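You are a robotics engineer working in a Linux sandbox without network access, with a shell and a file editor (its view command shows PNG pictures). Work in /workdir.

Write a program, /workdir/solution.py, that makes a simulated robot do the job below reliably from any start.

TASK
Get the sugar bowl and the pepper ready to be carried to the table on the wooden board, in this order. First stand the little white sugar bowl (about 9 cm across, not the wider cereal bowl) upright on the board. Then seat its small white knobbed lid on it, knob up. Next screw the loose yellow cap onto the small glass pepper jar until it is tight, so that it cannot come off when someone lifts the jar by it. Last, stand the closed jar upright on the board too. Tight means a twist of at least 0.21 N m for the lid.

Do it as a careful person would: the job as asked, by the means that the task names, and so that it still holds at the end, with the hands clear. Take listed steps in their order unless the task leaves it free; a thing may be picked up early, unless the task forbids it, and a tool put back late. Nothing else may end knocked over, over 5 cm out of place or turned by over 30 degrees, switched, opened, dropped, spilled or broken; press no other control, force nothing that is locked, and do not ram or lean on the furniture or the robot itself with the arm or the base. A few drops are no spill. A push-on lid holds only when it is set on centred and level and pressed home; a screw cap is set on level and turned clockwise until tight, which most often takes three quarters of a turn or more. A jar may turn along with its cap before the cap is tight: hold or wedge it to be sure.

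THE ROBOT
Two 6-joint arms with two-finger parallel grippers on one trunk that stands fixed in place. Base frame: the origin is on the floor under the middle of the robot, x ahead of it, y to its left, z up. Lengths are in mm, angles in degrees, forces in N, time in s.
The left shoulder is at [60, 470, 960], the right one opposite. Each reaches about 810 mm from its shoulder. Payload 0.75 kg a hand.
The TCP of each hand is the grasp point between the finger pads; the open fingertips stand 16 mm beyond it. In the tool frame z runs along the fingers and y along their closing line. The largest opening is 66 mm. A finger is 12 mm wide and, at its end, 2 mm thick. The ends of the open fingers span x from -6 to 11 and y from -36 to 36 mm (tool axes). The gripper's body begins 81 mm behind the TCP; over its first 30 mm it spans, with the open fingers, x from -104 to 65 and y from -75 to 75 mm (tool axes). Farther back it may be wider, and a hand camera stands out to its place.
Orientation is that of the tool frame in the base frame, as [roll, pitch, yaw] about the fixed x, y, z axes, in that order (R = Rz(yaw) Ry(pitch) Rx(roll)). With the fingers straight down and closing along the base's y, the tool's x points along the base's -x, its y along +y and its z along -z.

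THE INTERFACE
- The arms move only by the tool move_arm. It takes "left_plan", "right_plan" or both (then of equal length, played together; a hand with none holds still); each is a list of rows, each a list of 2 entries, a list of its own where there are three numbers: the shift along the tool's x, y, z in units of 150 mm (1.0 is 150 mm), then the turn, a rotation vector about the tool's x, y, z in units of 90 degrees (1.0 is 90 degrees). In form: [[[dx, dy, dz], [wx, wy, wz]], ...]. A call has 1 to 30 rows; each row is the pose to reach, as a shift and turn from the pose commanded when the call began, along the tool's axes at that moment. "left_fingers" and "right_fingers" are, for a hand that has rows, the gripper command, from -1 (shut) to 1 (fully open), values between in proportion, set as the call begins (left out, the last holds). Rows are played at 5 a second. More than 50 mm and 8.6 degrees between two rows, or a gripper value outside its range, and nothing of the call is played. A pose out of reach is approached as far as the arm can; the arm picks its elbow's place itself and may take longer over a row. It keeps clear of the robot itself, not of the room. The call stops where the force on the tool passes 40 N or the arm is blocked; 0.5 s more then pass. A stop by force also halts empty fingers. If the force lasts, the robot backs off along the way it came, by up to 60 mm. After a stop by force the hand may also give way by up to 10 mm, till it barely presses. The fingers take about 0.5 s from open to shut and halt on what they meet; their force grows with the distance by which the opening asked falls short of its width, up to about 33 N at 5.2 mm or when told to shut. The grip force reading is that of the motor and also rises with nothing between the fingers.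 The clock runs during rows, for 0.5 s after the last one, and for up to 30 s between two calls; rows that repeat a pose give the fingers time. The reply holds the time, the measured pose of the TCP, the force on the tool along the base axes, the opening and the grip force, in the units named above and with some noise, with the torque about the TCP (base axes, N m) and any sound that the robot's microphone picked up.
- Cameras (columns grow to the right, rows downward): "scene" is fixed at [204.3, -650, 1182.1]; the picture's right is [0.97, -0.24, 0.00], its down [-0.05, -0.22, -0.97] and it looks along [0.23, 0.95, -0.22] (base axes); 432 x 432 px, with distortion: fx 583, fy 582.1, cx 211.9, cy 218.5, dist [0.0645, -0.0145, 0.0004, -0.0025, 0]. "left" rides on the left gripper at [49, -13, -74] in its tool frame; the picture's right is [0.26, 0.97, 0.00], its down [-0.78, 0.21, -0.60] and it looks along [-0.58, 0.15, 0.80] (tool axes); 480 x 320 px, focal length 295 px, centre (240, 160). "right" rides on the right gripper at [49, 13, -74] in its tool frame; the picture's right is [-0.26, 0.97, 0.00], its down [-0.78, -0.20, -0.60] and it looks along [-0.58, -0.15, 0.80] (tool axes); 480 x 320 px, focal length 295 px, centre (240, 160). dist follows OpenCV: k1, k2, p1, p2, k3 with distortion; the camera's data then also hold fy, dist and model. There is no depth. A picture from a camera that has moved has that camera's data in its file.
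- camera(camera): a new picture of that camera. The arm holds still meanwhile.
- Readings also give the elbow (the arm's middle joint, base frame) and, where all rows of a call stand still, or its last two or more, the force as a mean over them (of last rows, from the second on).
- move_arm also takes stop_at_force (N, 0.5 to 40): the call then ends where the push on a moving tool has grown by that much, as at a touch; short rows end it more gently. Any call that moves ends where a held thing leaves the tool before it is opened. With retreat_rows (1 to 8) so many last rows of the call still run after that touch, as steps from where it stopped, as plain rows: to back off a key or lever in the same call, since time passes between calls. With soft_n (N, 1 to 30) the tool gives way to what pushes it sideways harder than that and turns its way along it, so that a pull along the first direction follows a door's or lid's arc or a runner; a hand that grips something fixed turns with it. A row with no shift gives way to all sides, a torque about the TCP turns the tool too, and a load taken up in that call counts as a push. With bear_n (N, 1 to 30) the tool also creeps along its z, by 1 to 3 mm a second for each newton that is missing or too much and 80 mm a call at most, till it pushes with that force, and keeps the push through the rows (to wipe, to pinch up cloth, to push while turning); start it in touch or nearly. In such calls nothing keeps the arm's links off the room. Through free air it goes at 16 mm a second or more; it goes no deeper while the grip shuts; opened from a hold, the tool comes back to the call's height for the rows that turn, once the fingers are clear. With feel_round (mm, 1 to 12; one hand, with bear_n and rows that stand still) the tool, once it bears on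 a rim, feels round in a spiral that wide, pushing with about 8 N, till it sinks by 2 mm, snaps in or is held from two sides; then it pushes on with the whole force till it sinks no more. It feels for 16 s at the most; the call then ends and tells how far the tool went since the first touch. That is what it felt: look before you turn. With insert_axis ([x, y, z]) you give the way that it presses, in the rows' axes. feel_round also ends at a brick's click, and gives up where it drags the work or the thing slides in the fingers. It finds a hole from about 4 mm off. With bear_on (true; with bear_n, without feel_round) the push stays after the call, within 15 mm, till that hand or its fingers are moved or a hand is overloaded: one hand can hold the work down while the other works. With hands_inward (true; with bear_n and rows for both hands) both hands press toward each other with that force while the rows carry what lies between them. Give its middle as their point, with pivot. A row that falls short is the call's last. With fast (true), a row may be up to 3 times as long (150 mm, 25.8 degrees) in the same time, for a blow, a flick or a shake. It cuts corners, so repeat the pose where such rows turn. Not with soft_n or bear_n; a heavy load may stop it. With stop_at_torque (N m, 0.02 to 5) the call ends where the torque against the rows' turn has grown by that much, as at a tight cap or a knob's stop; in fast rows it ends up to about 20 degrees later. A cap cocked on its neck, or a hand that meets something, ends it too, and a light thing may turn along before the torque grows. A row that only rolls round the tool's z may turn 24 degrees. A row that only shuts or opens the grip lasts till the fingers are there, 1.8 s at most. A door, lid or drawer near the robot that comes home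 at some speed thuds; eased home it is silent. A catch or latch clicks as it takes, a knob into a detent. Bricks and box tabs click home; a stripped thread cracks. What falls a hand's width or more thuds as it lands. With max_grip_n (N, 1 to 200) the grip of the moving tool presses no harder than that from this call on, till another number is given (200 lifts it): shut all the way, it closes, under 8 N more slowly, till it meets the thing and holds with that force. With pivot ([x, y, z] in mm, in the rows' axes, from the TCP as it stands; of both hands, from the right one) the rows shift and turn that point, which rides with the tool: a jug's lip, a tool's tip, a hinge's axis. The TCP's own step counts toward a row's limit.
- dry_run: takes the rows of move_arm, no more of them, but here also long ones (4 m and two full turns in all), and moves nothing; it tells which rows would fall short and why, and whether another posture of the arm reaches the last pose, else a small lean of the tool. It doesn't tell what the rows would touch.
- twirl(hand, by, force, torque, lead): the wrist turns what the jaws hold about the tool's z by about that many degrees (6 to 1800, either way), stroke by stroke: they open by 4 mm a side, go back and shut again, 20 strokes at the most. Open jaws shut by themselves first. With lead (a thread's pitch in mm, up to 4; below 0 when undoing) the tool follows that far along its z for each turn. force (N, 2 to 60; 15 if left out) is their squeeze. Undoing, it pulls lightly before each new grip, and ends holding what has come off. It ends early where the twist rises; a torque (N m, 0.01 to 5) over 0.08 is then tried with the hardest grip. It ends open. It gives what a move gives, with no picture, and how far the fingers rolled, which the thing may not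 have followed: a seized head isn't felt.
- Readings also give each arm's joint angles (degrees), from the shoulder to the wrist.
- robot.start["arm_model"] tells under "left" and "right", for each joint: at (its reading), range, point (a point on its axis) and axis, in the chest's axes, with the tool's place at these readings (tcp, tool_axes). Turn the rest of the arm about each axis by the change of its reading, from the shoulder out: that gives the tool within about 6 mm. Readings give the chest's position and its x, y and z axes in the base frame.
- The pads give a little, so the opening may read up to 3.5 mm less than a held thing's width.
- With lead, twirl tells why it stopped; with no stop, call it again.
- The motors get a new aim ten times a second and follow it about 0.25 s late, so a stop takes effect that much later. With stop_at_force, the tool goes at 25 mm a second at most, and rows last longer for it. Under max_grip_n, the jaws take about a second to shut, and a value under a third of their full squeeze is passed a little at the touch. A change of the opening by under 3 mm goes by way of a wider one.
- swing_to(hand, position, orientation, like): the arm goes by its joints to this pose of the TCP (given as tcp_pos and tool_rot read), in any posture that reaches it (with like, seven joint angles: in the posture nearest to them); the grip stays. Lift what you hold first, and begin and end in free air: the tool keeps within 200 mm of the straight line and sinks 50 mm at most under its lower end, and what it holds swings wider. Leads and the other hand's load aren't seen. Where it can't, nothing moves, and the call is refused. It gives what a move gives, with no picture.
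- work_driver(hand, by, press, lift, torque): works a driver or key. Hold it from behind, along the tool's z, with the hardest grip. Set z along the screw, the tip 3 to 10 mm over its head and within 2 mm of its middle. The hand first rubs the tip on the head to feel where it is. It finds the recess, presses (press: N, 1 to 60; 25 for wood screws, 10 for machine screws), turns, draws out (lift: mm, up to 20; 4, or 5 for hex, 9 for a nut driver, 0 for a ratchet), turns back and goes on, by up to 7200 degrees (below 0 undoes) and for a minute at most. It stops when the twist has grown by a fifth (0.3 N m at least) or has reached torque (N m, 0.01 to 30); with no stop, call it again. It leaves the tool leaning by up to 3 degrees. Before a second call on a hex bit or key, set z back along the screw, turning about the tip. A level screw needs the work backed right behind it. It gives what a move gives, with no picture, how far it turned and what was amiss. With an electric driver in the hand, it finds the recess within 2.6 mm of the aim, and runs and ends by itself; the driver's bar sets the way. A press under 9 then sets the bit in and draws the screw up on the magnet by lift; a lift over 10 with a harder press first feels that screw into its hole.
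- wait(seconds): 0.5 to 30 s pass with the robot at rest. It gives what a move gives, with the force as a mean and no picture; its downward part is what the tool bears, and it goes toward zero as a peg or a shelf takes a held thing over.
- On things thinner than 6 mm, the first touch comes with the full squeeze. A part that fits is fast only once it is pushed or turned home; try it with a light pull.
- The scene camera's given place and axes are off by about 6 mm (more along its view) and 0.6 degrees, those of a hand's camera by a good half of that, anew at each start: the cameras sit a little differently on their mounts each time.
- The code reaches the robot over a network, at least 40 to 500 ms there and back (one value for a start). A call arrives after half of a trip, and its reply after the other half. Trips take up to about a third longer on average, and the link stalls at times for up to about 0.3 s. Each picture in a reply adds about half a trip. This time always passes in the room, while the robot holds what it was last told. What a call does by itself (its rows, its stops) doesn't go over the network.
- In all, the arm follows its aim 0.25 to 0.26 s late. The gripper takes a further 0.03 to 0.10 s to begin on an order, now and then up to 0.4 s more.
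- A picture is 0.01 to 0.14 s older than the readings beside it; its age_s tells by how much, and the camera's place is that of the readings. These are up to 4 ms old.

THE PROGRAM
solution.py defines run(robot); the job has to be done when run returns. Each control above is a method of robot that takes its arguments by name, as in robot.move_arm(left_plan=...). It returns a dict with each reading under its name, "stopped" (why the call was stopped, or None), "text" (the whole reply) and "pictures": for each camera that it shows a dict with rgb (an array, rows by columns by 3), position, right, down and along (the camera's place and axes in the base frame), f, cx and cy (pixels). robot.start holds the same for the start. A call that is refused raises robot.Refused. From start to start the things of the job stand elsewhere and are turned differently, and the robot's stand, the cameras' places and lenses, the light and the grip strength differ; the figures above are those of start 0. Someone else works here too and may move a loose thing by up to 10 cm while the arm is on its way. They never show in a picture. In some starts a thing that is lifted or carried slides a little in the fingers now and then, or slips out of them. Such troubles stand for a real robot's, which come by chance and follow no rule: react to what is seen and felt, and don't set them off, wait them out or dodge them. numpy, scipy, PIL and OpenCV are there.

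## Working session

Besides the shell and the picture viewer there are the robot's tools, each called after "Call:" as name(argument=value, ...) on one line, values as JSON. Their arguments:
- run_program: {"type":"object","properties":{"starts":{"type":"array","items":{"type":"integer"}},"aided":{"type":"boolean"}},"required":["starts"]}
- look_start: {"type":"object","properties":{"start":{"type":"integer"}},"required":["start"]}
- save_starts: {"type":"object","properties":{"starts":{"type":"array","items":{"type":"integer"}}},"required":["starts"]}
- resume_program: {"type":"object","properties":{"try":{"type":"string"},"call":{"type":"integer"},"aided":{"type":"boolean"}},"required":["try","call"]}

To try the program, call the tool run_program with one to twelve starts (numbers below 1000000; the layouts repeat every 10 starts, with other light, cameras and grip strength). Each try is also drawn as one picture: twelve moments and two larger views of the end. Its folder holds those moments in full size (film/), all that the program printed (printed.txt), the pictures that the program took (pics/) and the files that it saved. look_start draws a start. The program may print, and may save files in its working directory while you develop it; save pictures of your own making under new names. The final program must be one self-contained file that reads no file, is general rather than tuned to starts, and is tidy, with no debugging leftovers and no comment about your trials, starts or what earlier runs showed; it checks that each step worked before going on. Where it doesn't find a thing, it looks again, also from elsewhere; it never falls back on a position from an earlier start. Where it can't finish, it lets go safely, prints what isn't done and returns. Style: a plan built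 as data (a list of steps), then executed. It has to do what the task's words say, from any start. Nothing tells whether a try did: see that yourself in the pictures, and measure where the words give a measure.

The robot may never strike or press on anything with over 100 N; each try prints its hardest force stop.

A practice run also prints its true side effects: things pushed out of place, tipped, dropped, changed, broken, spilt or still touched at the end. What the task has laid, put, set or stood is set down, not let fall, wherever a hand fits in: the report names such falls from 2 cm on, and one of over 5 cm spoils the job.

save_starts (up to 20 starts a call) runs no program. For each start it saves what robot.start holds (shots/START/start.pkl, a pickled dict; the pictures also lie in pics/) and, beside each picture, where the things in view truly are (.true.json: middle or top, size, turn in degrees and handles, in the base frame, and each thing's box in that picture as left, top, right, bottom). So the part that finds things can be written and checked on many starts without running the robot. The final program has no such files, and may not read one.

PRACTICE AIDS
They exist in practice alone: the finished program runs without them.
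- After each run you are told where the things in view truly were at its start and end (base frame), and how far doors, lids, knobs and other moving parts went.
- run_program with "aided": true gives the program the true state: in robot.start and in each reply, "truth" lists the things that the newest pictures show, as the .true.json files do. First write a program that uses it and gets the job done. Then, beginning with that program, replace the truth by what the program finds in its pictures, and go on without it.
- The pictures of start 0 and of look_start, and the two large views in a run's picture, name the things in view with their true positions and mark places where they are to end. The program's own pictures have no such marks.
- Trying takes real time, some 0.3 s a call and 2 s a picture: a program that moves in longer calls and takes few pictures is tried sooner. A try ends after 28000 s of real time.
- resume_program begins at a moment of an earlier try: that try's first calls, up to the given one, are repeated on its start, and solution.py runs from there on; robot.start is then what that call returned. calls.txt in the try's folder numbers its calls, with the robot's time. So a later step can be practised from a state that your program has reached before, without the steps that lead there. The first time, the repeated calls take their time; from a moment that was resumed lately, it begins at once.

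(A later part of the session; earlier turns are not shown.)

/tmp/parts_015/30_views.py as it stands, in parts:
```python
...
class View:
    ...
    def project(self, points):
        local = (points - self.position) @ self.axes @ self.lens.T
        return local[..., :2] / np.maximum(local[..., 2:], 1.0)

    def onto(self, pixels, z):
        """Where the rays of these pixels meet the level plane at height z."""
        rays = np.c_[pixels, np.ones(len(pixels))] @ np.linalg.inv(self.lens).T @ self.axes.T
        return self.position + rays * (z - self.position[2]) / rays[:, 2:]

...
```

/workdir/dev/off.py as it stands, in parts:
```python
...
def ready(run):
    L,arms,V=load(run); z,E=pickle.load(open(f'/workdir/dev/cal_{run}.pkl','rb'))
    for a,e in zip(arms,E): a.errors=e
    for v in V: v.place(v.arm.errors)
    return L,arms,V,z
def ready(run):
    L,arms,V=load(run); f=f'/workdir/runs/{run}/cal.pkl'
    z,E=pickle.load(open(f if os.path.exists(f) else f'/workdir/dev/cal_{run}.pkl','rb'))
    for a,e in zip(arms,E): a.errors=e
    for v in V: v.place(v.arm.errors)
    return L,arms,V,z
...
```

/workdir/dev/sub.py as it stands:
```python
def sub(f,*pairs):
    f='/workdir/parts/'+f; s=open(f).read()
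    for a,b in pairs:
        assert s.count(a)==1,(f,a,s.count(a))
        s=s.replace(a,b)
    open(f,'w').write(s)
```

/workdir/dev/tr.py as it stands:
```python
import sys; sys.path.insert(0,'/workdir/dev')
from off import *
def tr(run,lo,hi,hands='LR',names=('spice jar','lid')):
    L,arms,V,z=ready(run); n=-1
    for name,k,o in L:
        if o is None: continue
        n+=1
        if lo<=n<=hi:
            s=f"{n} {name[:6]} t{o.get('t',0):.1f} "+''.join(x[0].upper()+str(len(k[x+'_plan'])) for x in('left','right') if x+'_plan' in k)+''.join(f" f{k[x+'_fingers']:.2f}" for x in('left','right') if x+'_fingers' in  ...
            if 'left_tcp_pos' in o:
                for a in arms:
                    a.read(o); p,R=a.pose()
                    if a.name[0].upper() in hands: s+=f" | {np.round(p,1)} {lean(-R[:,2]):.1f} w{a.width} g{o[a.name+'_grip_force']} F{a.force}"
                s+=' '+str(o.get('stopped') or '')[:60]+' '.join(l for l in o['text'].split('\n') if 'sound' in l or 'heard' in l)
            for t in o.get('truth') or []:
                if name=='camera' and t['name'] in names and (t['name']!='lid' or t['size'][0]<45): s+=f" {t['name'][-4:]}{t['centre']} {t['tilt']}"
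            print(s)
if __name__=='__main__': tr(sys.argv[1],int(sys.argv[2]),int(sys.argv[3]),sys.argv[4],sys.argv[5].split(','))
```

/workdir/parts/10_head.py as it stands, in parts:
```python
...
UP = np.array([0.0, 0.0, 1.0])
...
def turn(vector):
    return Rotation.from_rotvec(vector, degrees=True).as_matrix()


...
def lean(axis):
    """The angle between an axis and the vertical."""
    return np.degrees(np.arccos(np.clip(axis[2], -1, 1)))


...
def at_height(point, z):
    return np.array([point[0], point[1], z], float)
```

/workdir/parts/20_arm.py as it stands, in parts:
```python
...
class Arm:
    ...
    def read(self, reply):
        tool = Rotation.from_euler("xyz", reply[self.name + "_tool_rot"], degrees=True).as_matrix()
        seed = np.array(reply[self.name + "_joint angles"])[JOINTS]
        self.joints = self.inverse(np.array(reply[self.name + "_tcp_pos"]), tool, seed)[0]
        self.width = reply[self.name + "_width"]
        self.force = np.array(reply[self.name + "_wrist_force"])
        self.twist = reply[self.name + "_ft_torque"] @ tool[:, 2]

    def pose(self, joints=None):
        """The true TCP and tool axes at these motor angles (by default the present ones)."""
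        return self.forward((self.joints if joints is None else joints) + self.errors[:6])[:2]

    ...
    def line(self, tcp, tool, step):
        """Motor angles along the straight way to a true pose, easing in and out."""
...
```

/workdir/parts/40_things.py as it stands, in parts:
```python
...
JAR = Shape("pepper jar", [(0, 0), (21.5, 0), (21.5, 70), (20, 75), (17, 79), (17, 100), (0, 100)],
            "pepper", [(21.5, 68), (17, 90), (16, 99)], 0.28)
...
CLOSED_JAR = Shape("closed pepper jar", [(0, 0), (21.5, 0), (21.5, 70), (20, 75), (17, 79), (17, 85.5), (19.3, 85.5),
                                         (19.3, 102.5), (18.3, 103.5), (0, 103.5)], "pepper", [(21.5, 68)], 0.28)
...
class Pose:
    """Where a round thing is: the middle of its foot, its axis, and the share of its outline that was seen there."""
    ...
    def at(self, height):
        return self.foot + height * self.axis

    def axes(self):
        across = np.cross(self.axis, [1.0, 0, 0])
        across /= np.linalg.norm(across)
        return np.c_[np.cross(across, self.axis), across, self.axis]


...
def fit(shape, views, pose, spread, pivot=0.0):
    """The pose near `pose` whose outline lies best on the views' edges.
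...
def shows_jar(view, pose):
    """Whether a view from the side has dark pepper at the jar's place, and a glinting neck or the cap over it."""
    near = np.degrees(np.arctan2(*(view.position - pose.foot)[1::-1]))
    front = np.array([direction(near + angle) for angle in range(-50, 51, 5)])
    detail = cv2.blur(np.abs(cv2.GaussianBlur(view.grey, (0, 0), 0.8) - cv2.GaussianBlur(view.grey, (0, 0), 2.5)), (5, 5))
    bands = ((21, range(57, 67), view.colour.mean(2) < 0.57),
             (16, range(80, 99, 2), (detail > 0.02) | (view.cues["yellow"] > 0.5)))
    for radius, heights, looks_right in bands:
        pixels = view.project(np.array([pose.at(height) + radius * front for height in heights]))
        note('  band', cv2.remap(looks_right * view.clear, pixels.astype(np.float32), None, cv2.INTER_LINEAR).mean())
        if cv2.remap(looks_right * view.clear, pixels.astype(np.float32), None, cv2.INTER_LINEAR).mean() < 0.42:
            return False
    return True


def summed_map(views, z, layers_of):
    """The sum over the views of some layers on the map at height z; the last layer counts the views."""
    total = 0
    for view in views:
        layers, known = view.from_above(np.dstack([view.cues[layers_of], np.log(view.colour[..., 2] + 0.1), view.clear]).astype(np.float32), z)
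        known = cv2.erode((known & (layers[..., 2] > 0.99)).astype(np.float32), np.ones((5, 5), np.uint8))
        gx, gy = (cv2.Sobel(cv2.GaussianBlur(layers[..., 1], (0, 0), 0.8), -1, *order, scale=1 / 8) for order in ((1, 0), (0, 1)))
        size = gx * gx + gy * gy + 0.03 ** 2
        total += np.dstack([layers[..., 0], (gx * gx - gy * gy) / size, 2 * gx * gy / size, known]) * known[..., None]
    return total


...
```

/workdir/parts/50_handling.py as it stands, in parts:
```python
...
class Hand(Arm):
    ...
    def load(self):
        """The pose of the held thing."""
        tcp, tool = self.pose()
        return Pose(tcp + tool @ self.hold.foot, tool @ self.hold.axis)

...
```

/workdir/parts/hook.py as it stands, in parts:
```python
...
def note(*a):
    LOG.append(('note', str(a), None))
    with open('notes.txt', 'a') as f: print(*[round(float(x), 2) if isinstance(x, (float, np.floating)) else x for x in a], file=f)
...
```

```bash
cd /workdir && cat > /tmp/a.py <<'E'
import sys; sys.path.insert(0,'/workdir/dev')
from off import *
from multiprocessing import Pool
def one(run):
    L,arms,V,z=ready(run); out=[]
    off=[a for n,a,o in L if o is None and a.startswith("('gauge'")]
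    vs=[v for v in V if v.arm.name=='left' and 39<v.width<43 and 'spice jar' in v.truth]
    rng=np.random.default_rng(1)
    for v,shape in ((vs[0],JAR),(vs[-1],CLOSED_JAR)):
        tcp,tool=v.arm.pose(v.joints)
        foot=at_height(tcp+tool@[2.5,0,5],z)
        ref=fit(shape,[v],Pose(foot,UP),[2,2,2,2,2],62); s=f"{run} {shape.name[:6]} ref {np.round((ref.at(62)-tcp)@tool,1)} m{ref.match:.2f} l{lean(ref.axis):.0f} |"
        for dz,piv,dd in ((0,0,0),(6,0,0),(12,0,0),(-6,0,0),(0,10,0),(0,-10,0),(6,15,3),(8,-15,-3)):
            ax=turn(piv*tool[:,1])@ref.axis; p=Pose(ref.at(62)+dz*UP+dd*tool[:,2]-62*ax,ax)
            f=fit(shape,[v],p,[3,3,7,8,8],62)
            s+=f" {f.at(62)[2]-ref.at(62)[2]:.0f}/{np.degrees(np.arccos(min(1,f.axis@ref.axis))):.0f}/{f.match:.2f}"
        out.append(s)
    return out
runs=[os.path.basename(d) for d in sorted(glob.glob('/workdir/runs/01[79]*'))]
for o in Pool(4).map(one,runs): print(*o,sep='\n')
E
nproc; time python3 /tmp/a.py
```

```text
2
017_start20 pepper ref [3.2 0.1 2.6] m0.56 l1 | -0/0/0.57 1/0/0.51 2/3/0.49 -2/1/0.55 0/0/0.56 -2/2/0.56 6/20/0.44 3/12/0.35
017_start20 closed ref [1.5 2.2 4. ] m0.30 l1 | -5/9/0.43 5/7/0.38 8/1/0.46 -6/8/0.30 -0/16/0.32 3/6/0.40 5/17/0.22 12/14/0.27
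017_start21 pepper ref [ 1.3 -0.1  2.8] m0.50 l1 | 0/2/0.50 0/0/0.50 1/3/0.56 -0/0/0.49 -0/0/0.51 -0/0/0.50 4/6/0.28 -2/10/0.36
017_start21 closed ref [ 1.4 -0.7  5.1] m0.23 l2 | 1/12/0.33 7/9/0.38 9/10/0.29 -5/7/0.39 2/14/0.32 -9/1/0.26 10/23/0.33 4/9/0.41
017_start22 pepper ref [2.9 0.3 6.9] m0.56 l3 | -0/1/0.57 1/0/0.47 3/2/0.33 -0/1/0.55 1/0/0.47 -0/1/0.49 6/7/0.38 4/9/0.28
017_start22 closed ref [2.6 0.3 1.7] m0.51 l2 | -1/0/0.61 4/2/0.39 4/1/0.41 -1/0/0.59 -1/0/0.61 -1/4/0.48 4/29/0.38 8/5/0.24
017_start23 pepper ref [6.1 0.  6.9] m0.53 l2 | -0/1/0.46 2/2/0.41 1/1/0.50 -1/1/0.50 0/0/0.50 -0/1/0.46 4/4/0.41 1/11/0.40
017_start23 closed ref [5.4 0.5 5.8] m0.47 l1 | 0/0/0.49 1/1/0.43 4/2/0.37 -0/0/0.47 -1/23/0.31 -0/4/0.52 5/17/0.33 7/22/0.20
017_start25 pepper ref [2.  0.5 4.5] m0.50 l2 | 0/1/0.46 1/2/0.47 3/1/0.50 -1/2/0.56 1/1/0.45 -0/2/0.50 3/6/0.39 -1/10/0.45
017_start25 closed ref [0.7 1.1 2.4] m0.66 l2 | -0/0/0.66 5/4/0.53 6/4/0.50 0/0/0.65 0/0/0.69 -2/2/0.69 4/24/0.35 6/20/0.15
017_start26 pepper ref [2.8 0.4 5.7] m0.57 l2 | -0/0/0.60 1/2/0.61 3/1/0.65 -1/1/0.61 0/0/0.57 0/3/0.62 6/3/0.59 3/12/0.42
017_start26 closed ref [1.8 0.6 5.2] m0.63 l1 | -2/2/0.51 -0/4/0.62 6/4/0.45 -2/1/0.54 -1/4/0.64 -1/4/0.58 4/24/0.38 7/5/0.31
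019_start31 pepper ref [ 3.1 -0.6  2.6] m0.39 l1 | -1/1/0.49 1/1/0.41 3/2/0.39 -1/1/0.51 1/0/0.44 -1/2/0.45 3/10/0.36 3/2/0.36
019_start31 closed ref [2.6 0.1 1.3] m0.64 l0 | -1/2/0.60 4/5/0.59 10/13/0.40 -1/2/0.60 -1/1/0.46 -1/1/0.61 4/25/0.26 6/2/0.35
019_start34 pepper ref [2.2 0.5 5.7] m0.59 l1 | -0/0/0.59 1/1/0.55 5/5/0.51 -0/0/0.60 1/1/0.56 -1/0/0.56 4/8/0.48 6/7/0.35
019_start34 closed ref [2.1 1.6 1.8] m0.66 l3 | -1/1/0.75 -0/0/0.69 5/4/0.61 -1/0/0.65 -1/1/0.64 -1/1/0.75 6/28/0.36 10/10/0.34
019_start37 pepper ref [ 2.6 -0.   4.8] m0.46 l2 | 0/1/0.46 2/1/0.44 4/2/0.35 -0/0/0.47 2/6/0.31 1/2/0.51 5/9/0.38 5/9/0.30
019_start37 closed ref [1.8 0.2 3.9] m0.59 l0 | 0/0/0.59 0/0/0.59 13/14/0.61 -8/9/0.23 1/23/0.26 -5/11/0.38 5/25/0.33 -0/13/0.23
019_start38 pepper ref [-4.3  0.3  4.5] m0.29 l4 | -5/5/0.50 3/1/0.30 10/6/0.27 -7/4/0.50 -6/6/0.40 -7/12/0.29 -4/5/0.51 11/9/0.40
019_start38 closed ref [4.6 0.8 7.6] m0.60 l1 | -0/0/0.59 1/0/0.59 2/4/0.44 -13/4/0.49 -0/0/0.61 1/5/0.52 5/15/0.37 8/16/0.40
019_start39 pepper ref [ 3.8 -0.1  2.1] m0.54 l1 | -1/1/0.56 0/0/0.55 2/2/0.44 -1/1/0.51 5/5/0.40 -1/1/0.54 7/7/0.38 3/4/0.38
019_start39 closed ref [ 3.3 -0.1  2.2] m0.62 l0 | -0/0/0.59 -0/0/0.61 1/0/0.53 -0/0/0.62 0/0/0.64 -0/0/0.60 13/15/0.51 14/6/0.45
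019_start42 pepper ref [ 1.7 -0.1  5.8] m0.42 l3 | -0/1/0.49 1/1/0.51 3/2/0.51 0/1/0.50 1/1/0.54 0/1/0.47 4/7/0.17 5/7/0.14
019_start42 closed ref [6.1 2.3 6.2] m0.17 l3 | -2/5/0.36 0/6/0.36 13/2/0.39 -12/2/0.24 10/19/0.23 -6/7/0.34 13/11/0.18 6/11/0.40
real	0m15.824s
user	0m28.656s
sys	0m0.886s
```

```bash
cd /workdir && python3 - <<'E'
import re,glob,numpy as np
A=lambda s:np.array([float(x) for x in s.replace(',',' ').split()])
for d in sorted(glob.glob('runs/01*')):
    try: T=open(d+'/notes.txt').read().split('\n')
    except: continue
    s=''
    for i,l in enumerate(T):
        if l.startswith('  in hand'):
            sh,ax=[A(x) for x in re.findall(r'\[(.*?)\]',l)][:2]; m=l.split('match')[1].split()
            name=l.split('shift')[0].split()[-1]
            tt=T[i+1].split('est/true')[1].split()[1] if 'est/true' in T[i+1] else '?'
            flag=np.linalg.norm(sh)>3.5 or float(m[0])<0.35
            s+=f" {name[:3]}"+(f"[{sh} t{tt} m{m[0]} w{m[-1]}]" if flag else '')
    print(d[5:],s)
E
```

```text
010_start2  bow[[6.7 0.5 1.3] t9 m0.3 w5.2] bow[[5.1 4.8 2.2] t9 m0.4 w5.2] lid
010_start5  bow[[7.7 2.6 1.2] t9 m0.32 w6.0] bow lid lid
011_start5  jar[[ 2.3 -2.6  5.4] t1 m0.45 w38.8] jar cap cap cap
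012_start5 
013_start0  bow[[3.1 3.2 3.1] t5 m0.71 w4.4] bow lid lid jar[[-1.9  3.9  0.3] t0 m0.38 w40.1] jar[[-2.4  4.4  1.1] t1 m0.41 w40.1] cap cap jar[[-3.1  6.3  4.5] t0 m0.48 w40.2] jar[[-2.7  5.4  5. ] t0 m0.47 w40.2] jar[[-4.3  7.5 -1.2] t1 m0.32 w38.6] jar[[-11.4   9.3  -0.9] t1 m0.33 w38.4]
013_start3  bow[[5.5 1.8 2.5] t8 m0.44 w4.9] bow lid lid jar jar[[ 3.7 -3.6 -2.4] t0 m0.6 w41.5] cap cap
013_start6  bow[[7.3 1.5 1.8] t10 m0.26 w5.1] bow[[2.9 8.3 4. ] t10 m0.44 w5.1] lid lid jar[[ 4.9 -3.6 -1.8] t0 m0.65 w41.0] jar[[ 4.7 -3.3 -1.8] t0 m0.51 w41.0] cap cap
014_start1  bow[[0.7 5.6 1.2] t6 m0.29 w7.0] bow[[3.3 0.4 1.2] t5 m0.41 w5.5] lid lid
015_start4  bow[[4.3 5.4 0.3] t8 m0.38 w4.6] bow lid lid cap cap cap cap
015_start7  bow[[2.1 9.8 3.4] t10 m0.54 w4.6] bow lid lid cap cap
015_start8  bow[[2.8 4.8 1.1] t5 m0.61 w5.6] bow lid lid cap[[-0.9  0.3 -3.6] t0 m0.54 w38.2] cap cap
015_start9  bow[[0. 0. 0.] t8 m0.0 w7.5] bow[[0. 0. 0.] t7 m0.0 w7.4] lid lid cap cap[[-0.  -0.2  1.3] t1 m0.3 w38.2] cap[[-0.  -0.3  1.2] t11 m0.3 w38.2]
016_start4  cap cap cap[[ 0.8 -1.1 -1. ] t0 m0.29 w38.1] cap[[ 0.6 -0.6 -0.1] t1 m0.3 w37.7] cap
017_start20  bow[[-1.7 -2.4  1.1] t8 m0.29 w4.7] bow[[-0.8  5.5  2.3] t7 m0.44 w4.7] lid lid cap cap[[ 0.1 -0.1  0.8] t1 m0.28 w37.7]
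017_start21  bow[[5.1 4.4 0.3] t8 m0.42 w4.4] bow[[ 2.5 -0.1  2.6] t5 m0.5 w4.4] lid lid cap cap
017_start22  bow[[-3.9  1.3 -0.2] t3 m0.4 w6.9] bow lid lid cap cap
017_start23  bow[[4.5 4.7 1.3] t7 m0.42 w5.4] bow[[ 5.  -1.   0.7] t8 m0.57 w4.9] lid lid cap cap[[-0. -0.  1.] t1 m0.28 w37.6]
017_start25  bow[[2.9 3.2 1.6] t6 m0.31 w5.8] bow lid lid cap cap
017_start26  bow[[3.8 1.3 2.1] t8 m0.3 w5.2] bow[[2.1 4.7 2.4] t7 m0.54 w5.2] lid lid cap cap
018_start21 
019_start31  bow bow lid lid cap cap
019_start34  bow[[4.8 6.5 2.8] t9 m0.44 w4.8] bow[[-2.1  2.2  2.1] t3 m0.42 w4.8] lid lid cap cap
019_start37  bow[[ 2.7  3.1 -0.2] t5 m0.41 w4.6] bow lid lid cap cap
019_start38  bow bow[[4.4 2.  1.9] t6 m0.8 w4.7] bow[[-8.  -8.  -3.4] t13 m0.49 w3.2] lid lid cap cap cap cap
019_start39  bow[[6.1 1.  1.2] t5 m0.54 w6.8] bow[[2.8 2.7 2.3] t5 m0.2 w5.5] lid lid cap cap
019_start42  bow bow lid lid cap cap
```

```bash
cd /workdir && grep -h "  call" runs/0*/notes.txt | grep -v torque | sed 's/^  call [0-9]* //; s/row [0-9]*/row N/; s/[0-9.]\+/#/g' | sort | uniq -c | sort -rn | cut -c1-260; grep -n -E "left the|leaves|slip" runs/0*/notes.txt | cut -c1-80; python3 dev/tr.py 019_start38 52 66 L "sugar bowl" | cut -c1-170
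```

```text
    128 move_arm ['stops so far: #, the hardest at # N']
      5 move_arm ['stopped in row N (left hand): the held thing left the tool; the commanded pose is now the measured one']
      4 twirl ['fingers rolled: #', 'strokes: #']
      3 move_arm ["stopped in row N (left hand): the force on the tool changed by as much as was asked; the commanded pose now lies on the row's line, as far along as the tool got"]
      2 twirl ['fingers rolled: #', 'strokes: #', 'stopped: the grip shut on nothing']
      2 twirl ['fingers rolled: #', 'strokes: #', 'stopped: the arm has no room for the strokes']
      2 swing_to ['stops so far: #, the hardest at # N']
      2 move_arm ['the right tool went since the first touch: [#, #, -#]', 'stopped in row N (right hand): it sank and bears again, or is held from two sides; the commanded pose is now the measured one']
      2 move_arm ['right hand out of reach, approached as far as the arm can: row N (row #: joint # at its end (# is at the shoulder); short by # mm and # degrees)']
      2 move_arm ["left hand out of reach, approached as far as the arm can: row N (row #: the arm can't take that pose from this posture; short by # mm and # degrees)"]
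      1 move_arm ['the right tool went since the first touch: [-#, #, -#]', 'stopped in row N (right hand): it sank and bears again, or is held from two sides; the commanded pose is now the measured one']
      1 move_arm ['the right tool went since the first touch: [-#, #, #]']
      1 move_arm ['the right tool went since the first touch: [#, -#, #]']
      1 move_arm ['stops so far: #, the hardest at # N', 'stopped in row N (left hand): the force on the tool passed its limit at # N (the readings are from after the stop); the commanded pose is now the measured one']
runs/007_start2/notes.txt:8:  call 51 move_arm ['stopped in row 18 (left hand): 
runs/010_start2/notes.txt:31:  call 78 move_arm ['stopped in row 10 (left hand):
runs/014_start1/notes.txt:30:  call 47 move_arm ['stopped in row 15 (left hand):
runs/014_start1/notes.txt:31:TROUBLE the left hand was stopped in row 15 (left h
runs/014_start1/notes.txt:59:  call 103 move_arm ['stopped in row 29 (left hand)
runs/014_start1/notes.txt:60:TROUBLE the left hand was stopped in row 29 (left h
runs/019_start38/notes.txt:32:  call 47 move_arm ['stopped in row 17 (left hand)
runs/019_start38/notes.txt:33:TROUBLE the left hand was stopped in row 17 (left 
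52 move_a t128.4 L19 | [ 280.6  398.3 1101.5] 0.9 w66.1 g0.0 F[ 9.6 -4.3  5.8] 
53 move_a t131.1 R10 | [ 280.2  398.5 1101.2] 0.8 w66.1 g0.0 F[ 9.3 -3.4  4.4] 
54 camera t0.0  bowl[454.0, 50.0, 882.0] 0
55 move_a t134.2 R10 | [ 279.7  398.9 1101. ] 0.7 w66.1 g0.0 F[ 7.1 -3.6  2.3] 
56 camera t0.0  bowl[454.0, 50.0, 882.0] 0
57 move_a t136.2 R6 | [ 279.5  399.1 1101. ] 0.6 w66.1 g0.0 F[ 5.1 -3.2  1.9] 
58 camera t0.0  bowl[454.0, 50.0, 882.0] 0
59 move_a t140.8 R18 | [ 279.2  399.4 1100.9] 0.6 w66.1 g0.0 F[ 5.9 -3.6  1.7] 
60 camera t0.0  bowl[454.0, 50.0, 882.0] 0
61 move_a t147.3 R28 | [ 278.9  399.9 1101.2] 0.7 w66.1 g0.1 F[ 3.7 -2.7  0.9] 
62 camera t0.0  bowl[454.0, 50.0, 882.0] 0
63 move_a t151.2 R15 | [ 278.8  400.  1101.3] 0.7 w66.1 g0.0 F[ 4.  -2.7  0.8] 
64 camera t0.0  bowl[454.0, 50.0, 882.0] 0
65 move_a t154.5 R12 | [ 278.7  400.  1101.4] 0.7 w66.1 g0.1 F[ 3.6 -1.5 -0.4] 
66 camera t0.0  bowl[454.0, 50.0, 882.0] 0
```

```bash
cd /workdir && python3 - <<'E'
import pickle,glob,numpy as np
for d in sorted(glob.glob('runs/01[3579]*')):
    L=pickle.load(open(d+'/log.pkl','rb'))
    g=[o['left_grip_force'] for n,k,o in L if o and 39<o.get('left_width',0)<43]
    r=[o['right_grip_force'] for n,k,o in L if o and 35<o.get('right_width',0)<39]
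    print(d[5:],np.median(g) if g else 0,np.median(r) if r else 0,end=' | ')
E
python3 dev/tr.py 019_start34 196 212 LR "spice jar,lid" | cut -c1-250
```

```text
013_start0 32.8 33.0 | 013_start3 33.0 32.4 | 013_start6 32.9 33.05 | 015_start4 31.6 31.8 | 015_start7 33.0 32.75 | 015_start8 29.0 28.9 | 015_start9 23.8 24.0 | 017_start20 29.05 29.1 | 017_start21 32.3 32.9 | 017_start22 32.0 32.9 | 017_start23 32.9 32.95 | 017_start25 32.1 33.0 | 017_start26 33.0 33.0 | 019_start31 32.6 33.0 | 019_start34 19.8 19.2 | 019_start37 26.95 26.9 | 019_start38 30.9 30.9 | 019_start39 22.9 21.4 | 019_start42 32.6 33.0 | 196 move_a t322.8 R19 | [343.9 -79.7 913.5] 85.0 w41.7 g20.0 F[1.  1.7 4. ] | [345.7 -81.5 949.5] 1.1 w54.3 g0.1 F[3.6 6.3 4.3] 
197 move_a t324.0 R3 | [343.9 -79.7 913.5] 85.0 w41.7 g19.8 F[0.6 1.2 4.4] | [345.5 -82.7 953.8] 0.4 w54.3 g0.1 F[ 7.4 13.  -0.6] 
198 move_a t325.2 R3 | [343.9 -79.7 913.5] 85.0 w41.7 g20.2 F[-0.4  0.7  4.2] | [345.6 -82.8 958. ] 0.2 w54.3 g0.0 F[ 5.4  8.  -2.8] 
199 move_a t327.0 R5 f-1.00 | [343.5 -80.1 913.8] 85.0 w41.7 g20.1 F[-0.3  0.7  5.1] | [345.1 -82.9 958.6] 0.3 w38.3 g19.5 F[-5.9 -8.1 -7.2] 
200 camera t0.0   jar[346.0, -83.0, 901.0] 1 lid[346.0, -82.0, 946.0] 1
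201 move_a t328.5 R4 | [343.6 -80.  913.3] 85.0 w41.7 g20.0 F[ 2.  -0.5  5.3] | [345.2 -82.7 958.2] 0.4 w38.3 g20.1 F[-6.7 -8.8  6.1] 
202 move_a t332.9 R19 | [343.6 -79.8 913. ] 84.9 w39.5 g19.8 F[-0.1 -0.6 -1.3] | [342.6 -77.4 957.6] 0.4 w38.3 g19.6 F[5.3 8.3 4. ] stopped in row 12 (right hand): the torque grew by the amoun
203 move_a t333.9 R2 | [343.2 -80.1 913.2] 84.9 w39.2 g20.6 F[ 0.1  0.  -0.9] | [342.1 -77.1 957.7] 0.3 w38.3 g20.1 F[-0.6 -1.2 -0.8] 
204 camera t0.0   jar[343.0, -76.0, 900.0] 0 lid[343.0, -76.0, 945.0] 0
205 move_a t335.8 R5 f0.64 | [343.3 -80.1 913.2] 84.9 w39.1 g20.0 F[ 0.2  0.5 -0.9] | [342.2 -77.1 957.9] 0.4 w54.2 g0.0 F[-5.7 -7.  -2.4] 
206 move_a t338.8 R12 | [343.3 -80.1 913.1] 84.9 w39.1 g19.5 F[-0.2  0.4 -2. ] | [342.2 -77.3 957.6] 0.4 w54.2 g0.0 F[ 0.4 -0.5 -0.1] 
207 move_a t340.0 R3 | [343.3 -80.1 913.2] 84.9 w39.1 g19.7 F[ 0.2 -0.7 -0.7] | [345.4 -81.5 961.8] 0.3 w54.2 g0.0 F[12.7 17.1  1.3] 
208 move_a t341.0 R2 | [343.3 -80.1 913.2] 84.8 w39.1 g19.9 F[-0.1 -0.4 -0.8] | [346.1 -82.2 957.3] 0.2 w54.2 g0.1 F[1.2 2.8 7.2] 
209 move_a t341.9 R2 | [343.3 -80.1 913.2] 84.8 w39.1 g19.7 F[-0.3 -0.2 -1.3] | [346.3 -82.4 956.8] 0.2 w54.2 g0.0 F[ -7.6 -10.2  -1.6] 
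210 move_a t342.9 R2 | [343.2 -80.1 913.1] 84.8 w39.1 g20.0 F[ 0.3  0.1 -0.2] | [345.9 -83.1 956.9] 0.1 w54.2 g0.0 F[-7.8 -9.3 -2.3] 
211 move_a t343.9 R2 | [343.2 -80.1 913.1] 84.8 w39.1 g19.9 F[-0.5  0.   0.1] | [346.2 -82.9 959.2] 0.2 w54.2 g0.1 F[-11.2 -14.4  -4.2] 
212 move_a t345.7 R5 f-1.00 | [344.1 -79.4 913. ] 84.9 w39.1 g19.9 F[ 0.5 -1.  -0.1] | [345.9 -82.8 959.5] 0.4 w37.0 g20.4 F[-6.  -7.5  0.7] 
```

```bash
cd /workdir && cat dev/sub.py && cp -r parts /tmp/parts_019 && python3 - <<'E'
import sys; sys.path.insert(0,'dev')
from sub import sub
sub('40_things.py',('''def summed_map(views, z, layers_of):''','''def track(shape, pose, before, after):
    """Where the pattern of a held thing has slid from `pose` in the view `before` to the same hand's view `after`.

    It may slide between the fingers and swing about their closing line."""
    tcp, tool = before.arm.pose(before.joints)
    points, normals = (part[::3].reshape(-1, 3) @ pose.axes().T for part in (shape.points, shape.normals))
    points += pose.foot
    rays = (before.position - points) / np.linalg.norm(before.position - points, axis=1, keepdims=True)
    points = points[(np.sum(rays * normals, 1) > 0.25) & (before.sample(before.clear, points) > 0.99)]

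    def moved(points, motions):
        swings = turn(motions[:, 2:] * tool[:, 1])
        return tcp + (points - tcp) @ swings.transpose(0, 2, 1) + (motions[:, :2] @ tool.T[::2])[:, None]

    random, best, width = np.random.default_rng(0), np.zeros(3), np.array([8.0, 6, 12])
    for blur in np.geomspace(6, 1.5, 6):
        first, second = (cv2.GaussianBlur(view.grey, (0, 0), blur) - cv2.GaussianBlur(view.grey, (0, 0), 3 * blur)
                         for view in (before, after))
        motions = best + width * random.normal(size=(400, 3))
        known, seen = before.sample(first, points), before.sample(second * after.clear, moved(points, motions))
        likeness = seen @ known / (np.linalg.norm(seen, axis=1) * np.linalg.norm(known) + 1e-9)
        elite = motions[np.argsort(likeness)[-16:]]
        best, width = elite.mean(0), np.maximum(elite.std(0), 0.4 * width)
    foot, top = moved(np.array([pose.foot, pose.at(1)]), best[None])[0]
    note('  track', best, likeness.max())
    return Pose(foot, top - foot, likeness.max())


def summed_map(views, z, layers_of):'''),
('''        pixels = view.project(np.array([pose.at(height) + radius * front for height in heights]))
        note('  band', cv2.remap(looks_right * view.clear, pixels.astype(np.float32), None, cv2.INTER_LINEAR).mean())
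        if cv2.remap(looks_right * view.clear, pixels.astype(np.float32), None, cv2.INTER_LINEAR).mean() < 0.42:
''','''        share = view.sample(looks_right * view.clear, np.array([pose.at(height) + radius * front for height in heights])).mean()
        note('  band', share)
        if share < 0.42:
'''))
sub('30_views.py',('''    def onto(self, pixels, z):''','''    def sample(self, image, points):
        """The values of an image of this view at a list or a table of points."""
        pixels = self.project(points).astype(np.float32)
        return cv2.remap(image, pixels.reshape(-1, *pixels.shape[-2:]), None, cv2.INTER_LINEAR).reshape(pixels.shape[:-1])

    def onto(self, pixels, z):'''))
E
cat > /tmp/a.py <<'E'
import sys; sys.path.insert(0,'/workdir/dev')
import off
from off import *
off.note=lambda *a: print('    ',*[np.round(x,2) if not isinstance(x,str) else x for x in a],end='')
for run in ('011_start5','013_start0','013_start3','013_start6','019_start34','019_start42','019_start39'):
    L,arms,V,z=ready(run)
    vs=[v for v in V if v.arm.name=='left' and 36<v.width<43 and 'spice jar' in v.truth]
    if run[:3]=='019': vs=vs[-8:]
    for a,b in zip(vs,vs[1:]):
        if run[:3]!='019' and np.linalg.norm(a.position-b.position)<8: continue
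        tcp,tool=a.arm.pose(a.joints); t=a.truth['spice jar']
        p=Pose(tcp+tool@[2.5,0,5]-62*UP,UP)
        print(run,a.call,b.call,a.width,b.width,'moved',round(np.linalg.norm(a.position-b.position)),end='')
        track(JAR,p,a,b)
        t2,R2=b.arm.pose(b.joints)
        print(' true',np.round((b.truth['spice jar']['centre']-t2)@R2-(t['centre']-tcp)@tool,1),b.truth['spice jar']['tilt'],b.truth['spice jar']['yaw']-t['yaw'])
E
python3 /tmp/a.py
```

```text
def sub(f,*pairs):
    f='/workdir/parts/'+f; s=open(f).read()
    for a,b in pairs:
        assert s.count(a)==1,(f,a,s.count(a))
        s=s.replace(a,b)
    open(f,'w').write(s)Traceback (most recent call last):
  File "/tmp/a.py", line 6, in <module>
    L,arms,V,z=ready(run)
               ~~~~~^^^^^
  File "/workdir/dev/off.py", line 31, in ready
    L,arms,V=load(run); f=f'/workdir/runs/{run}/cal.pkl'
             ~~~~^^^^^
  File "/workdir/dev/off.py", line 9, in load
    L=pickle.load(open(f'/workdir/runs/{run}/log.pkl','rb'))
EOFError: Ran out of input
```

```bash
cd /workdir && sed -i "s/'011_start5',//" /tmp/a.py && time python3 /tmp/a.py | cut -c1-170
```

```text
013_start0 160 165 40.1 40.1 moved 99       track [-0.32  0.32 -0.34] 0.92 true [-1.3 -1.3  0.5] 1 -8.0
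013_start0 274 278 40.2 40.2 moved 19       track [-0.01  0.01  0.  ] 1.0 true [-0.1 -0.1  0.3] 0 0.0
013_start0 390 397 38.6 38.4 moved 298       track [-0.08  0.05 -0.01] 0.95 true [ 0.4 -1.  -1.4] 1 25.0
013_start3 144 149 41.5 41.5 moved 130       track [-0.19  0.17 -0.26] 0.8 true [-0.  -0.9 -0.3] 0 -9.0
013_start6 146 150 41.0 41.0 moved 17       track [-0.02  0.02  0.04] 0.98 true [-0.3 -0.3 -0.1] 0 1.0
019_start34 225 229 38.2 37.8 moved 1       track [-0.04 -3.79 -0.92] 0.73 true [ 0.5  0.9 -3.2] 1 -10.0
019_start34 229 235 37.8 37.8 moved 1       track [ 0.05 -0.09  0.1 ] 0.99 true [-0.   0.1  0.5] 1 0.0
019_start34 235 368 37.8 41.0 moved 41       track [ 0.57 15.03  1.26] 0.73 true [-0.2 -0.7 12.8] 0 1.0
019_start34 368 372 41.0 39.9 moved 0       track [ 0.68 -5.76  0.29] 0.79 true [ 0.4  0.3 -6. ] 0 -7.0
019_start34 372 380 39.9 39.9 moved 1       track [-0.1   0.05 -0.18] 0.99 true [ 0.2 -0.   0.4] 0 0.0
019_start34 380 384 39.9 37.8 moved 3       track [-4.36 -3.62 -4.47] 0.62 true [ 0.4  0.6 -7.6] 0 -21.0
019_start34 384 394 37.8 37.7 moved 1       track [-0.11  0.04  0.02] 0.99 true [ 0.2 -0.4 -0.3] 0 -1.0
019_start42 140 143 40.6 40.6 moved 0       track [ 0.14 -0.15 -0.98] 0.87 true [ 0.2  0.3 -0.1] 1 0.0
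019_start42 143 151 40.6 40.6 moved 0       track [-0.3   0.16 -0.32] 0.9 true [ 0.1  0.3 -0.3] 1 0.0
019_start42 151 154 40.6 40.6 moved 1       track [-0.18  0.17  0.36] 0.83 true [-0.1 -0.2  0.4] 0 0.0
019_start42 154 161 40.6 41.0 moved 1       track [-0.1  -0.03  0.09] 0.98 true [ 0.4  0.5 -0.3] 0 0.0
019_start42 161 164 41.0 41.0 moved 1       track [-0.03  0.29  0.16] 0.87 true [-0.6 -0.8 -0.1] 0 0.0
019_start42 164 170 41.0 41.0 moved 1       track [-0.08 -0.05  0.16] 0.97 true [0.2 0.2 0.3] 0 0.0
019_start42 170 174 41.0 39.5 moved 1       track [-0.47 -4.21 -1.05] 0.78 true [ 0.2  0.2 -5.1] 0 -8.0
019_start39 189 192 40.2 40.2 moved 1       track [ 0.27 -0.29  0.27] 0.81 true [ 0.5  0.3 -0.6] 0 0.0
019_start39 192 197 40.2 40.2 moved 0       track [-0.04 -0.02  0.  ] 0.96 true [-0.2 -0.1  0.9] 0 0.0
019_start39 197 200 40.2 40.2 moved 0       track [0.   0.32 0.92] 0.84 true [ 0.  -0.2 -0.7] 0 0.0
019_start39 200 206 40.2 40.2 moved 0       track [-0.01 -0.1  -0.03] 0.96 true [-0.1 -0.2 -0.4] 0 0.0
019_start39 206 209 40.2 40.2 moved 0       track [-0.08  0.43  1.22] 0.84 true [-0.2  0.5  0.5] 0 0.0
019_start39 209 215 40.2 40.2 moved 0       track [-0.03 -0.03  0.07] 0.96 true [ 0.2 -0.7 -0.4] 0 0.0
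019_start39 215 219 40.2 38.2 moved 1       track [-1.98 -4.62 -2.18] 0.7 true [ 0.2 -0.  -5.8] 0 -12.0
real	0m20.978s
user	0m27.238s
sys	0m0.345s
```

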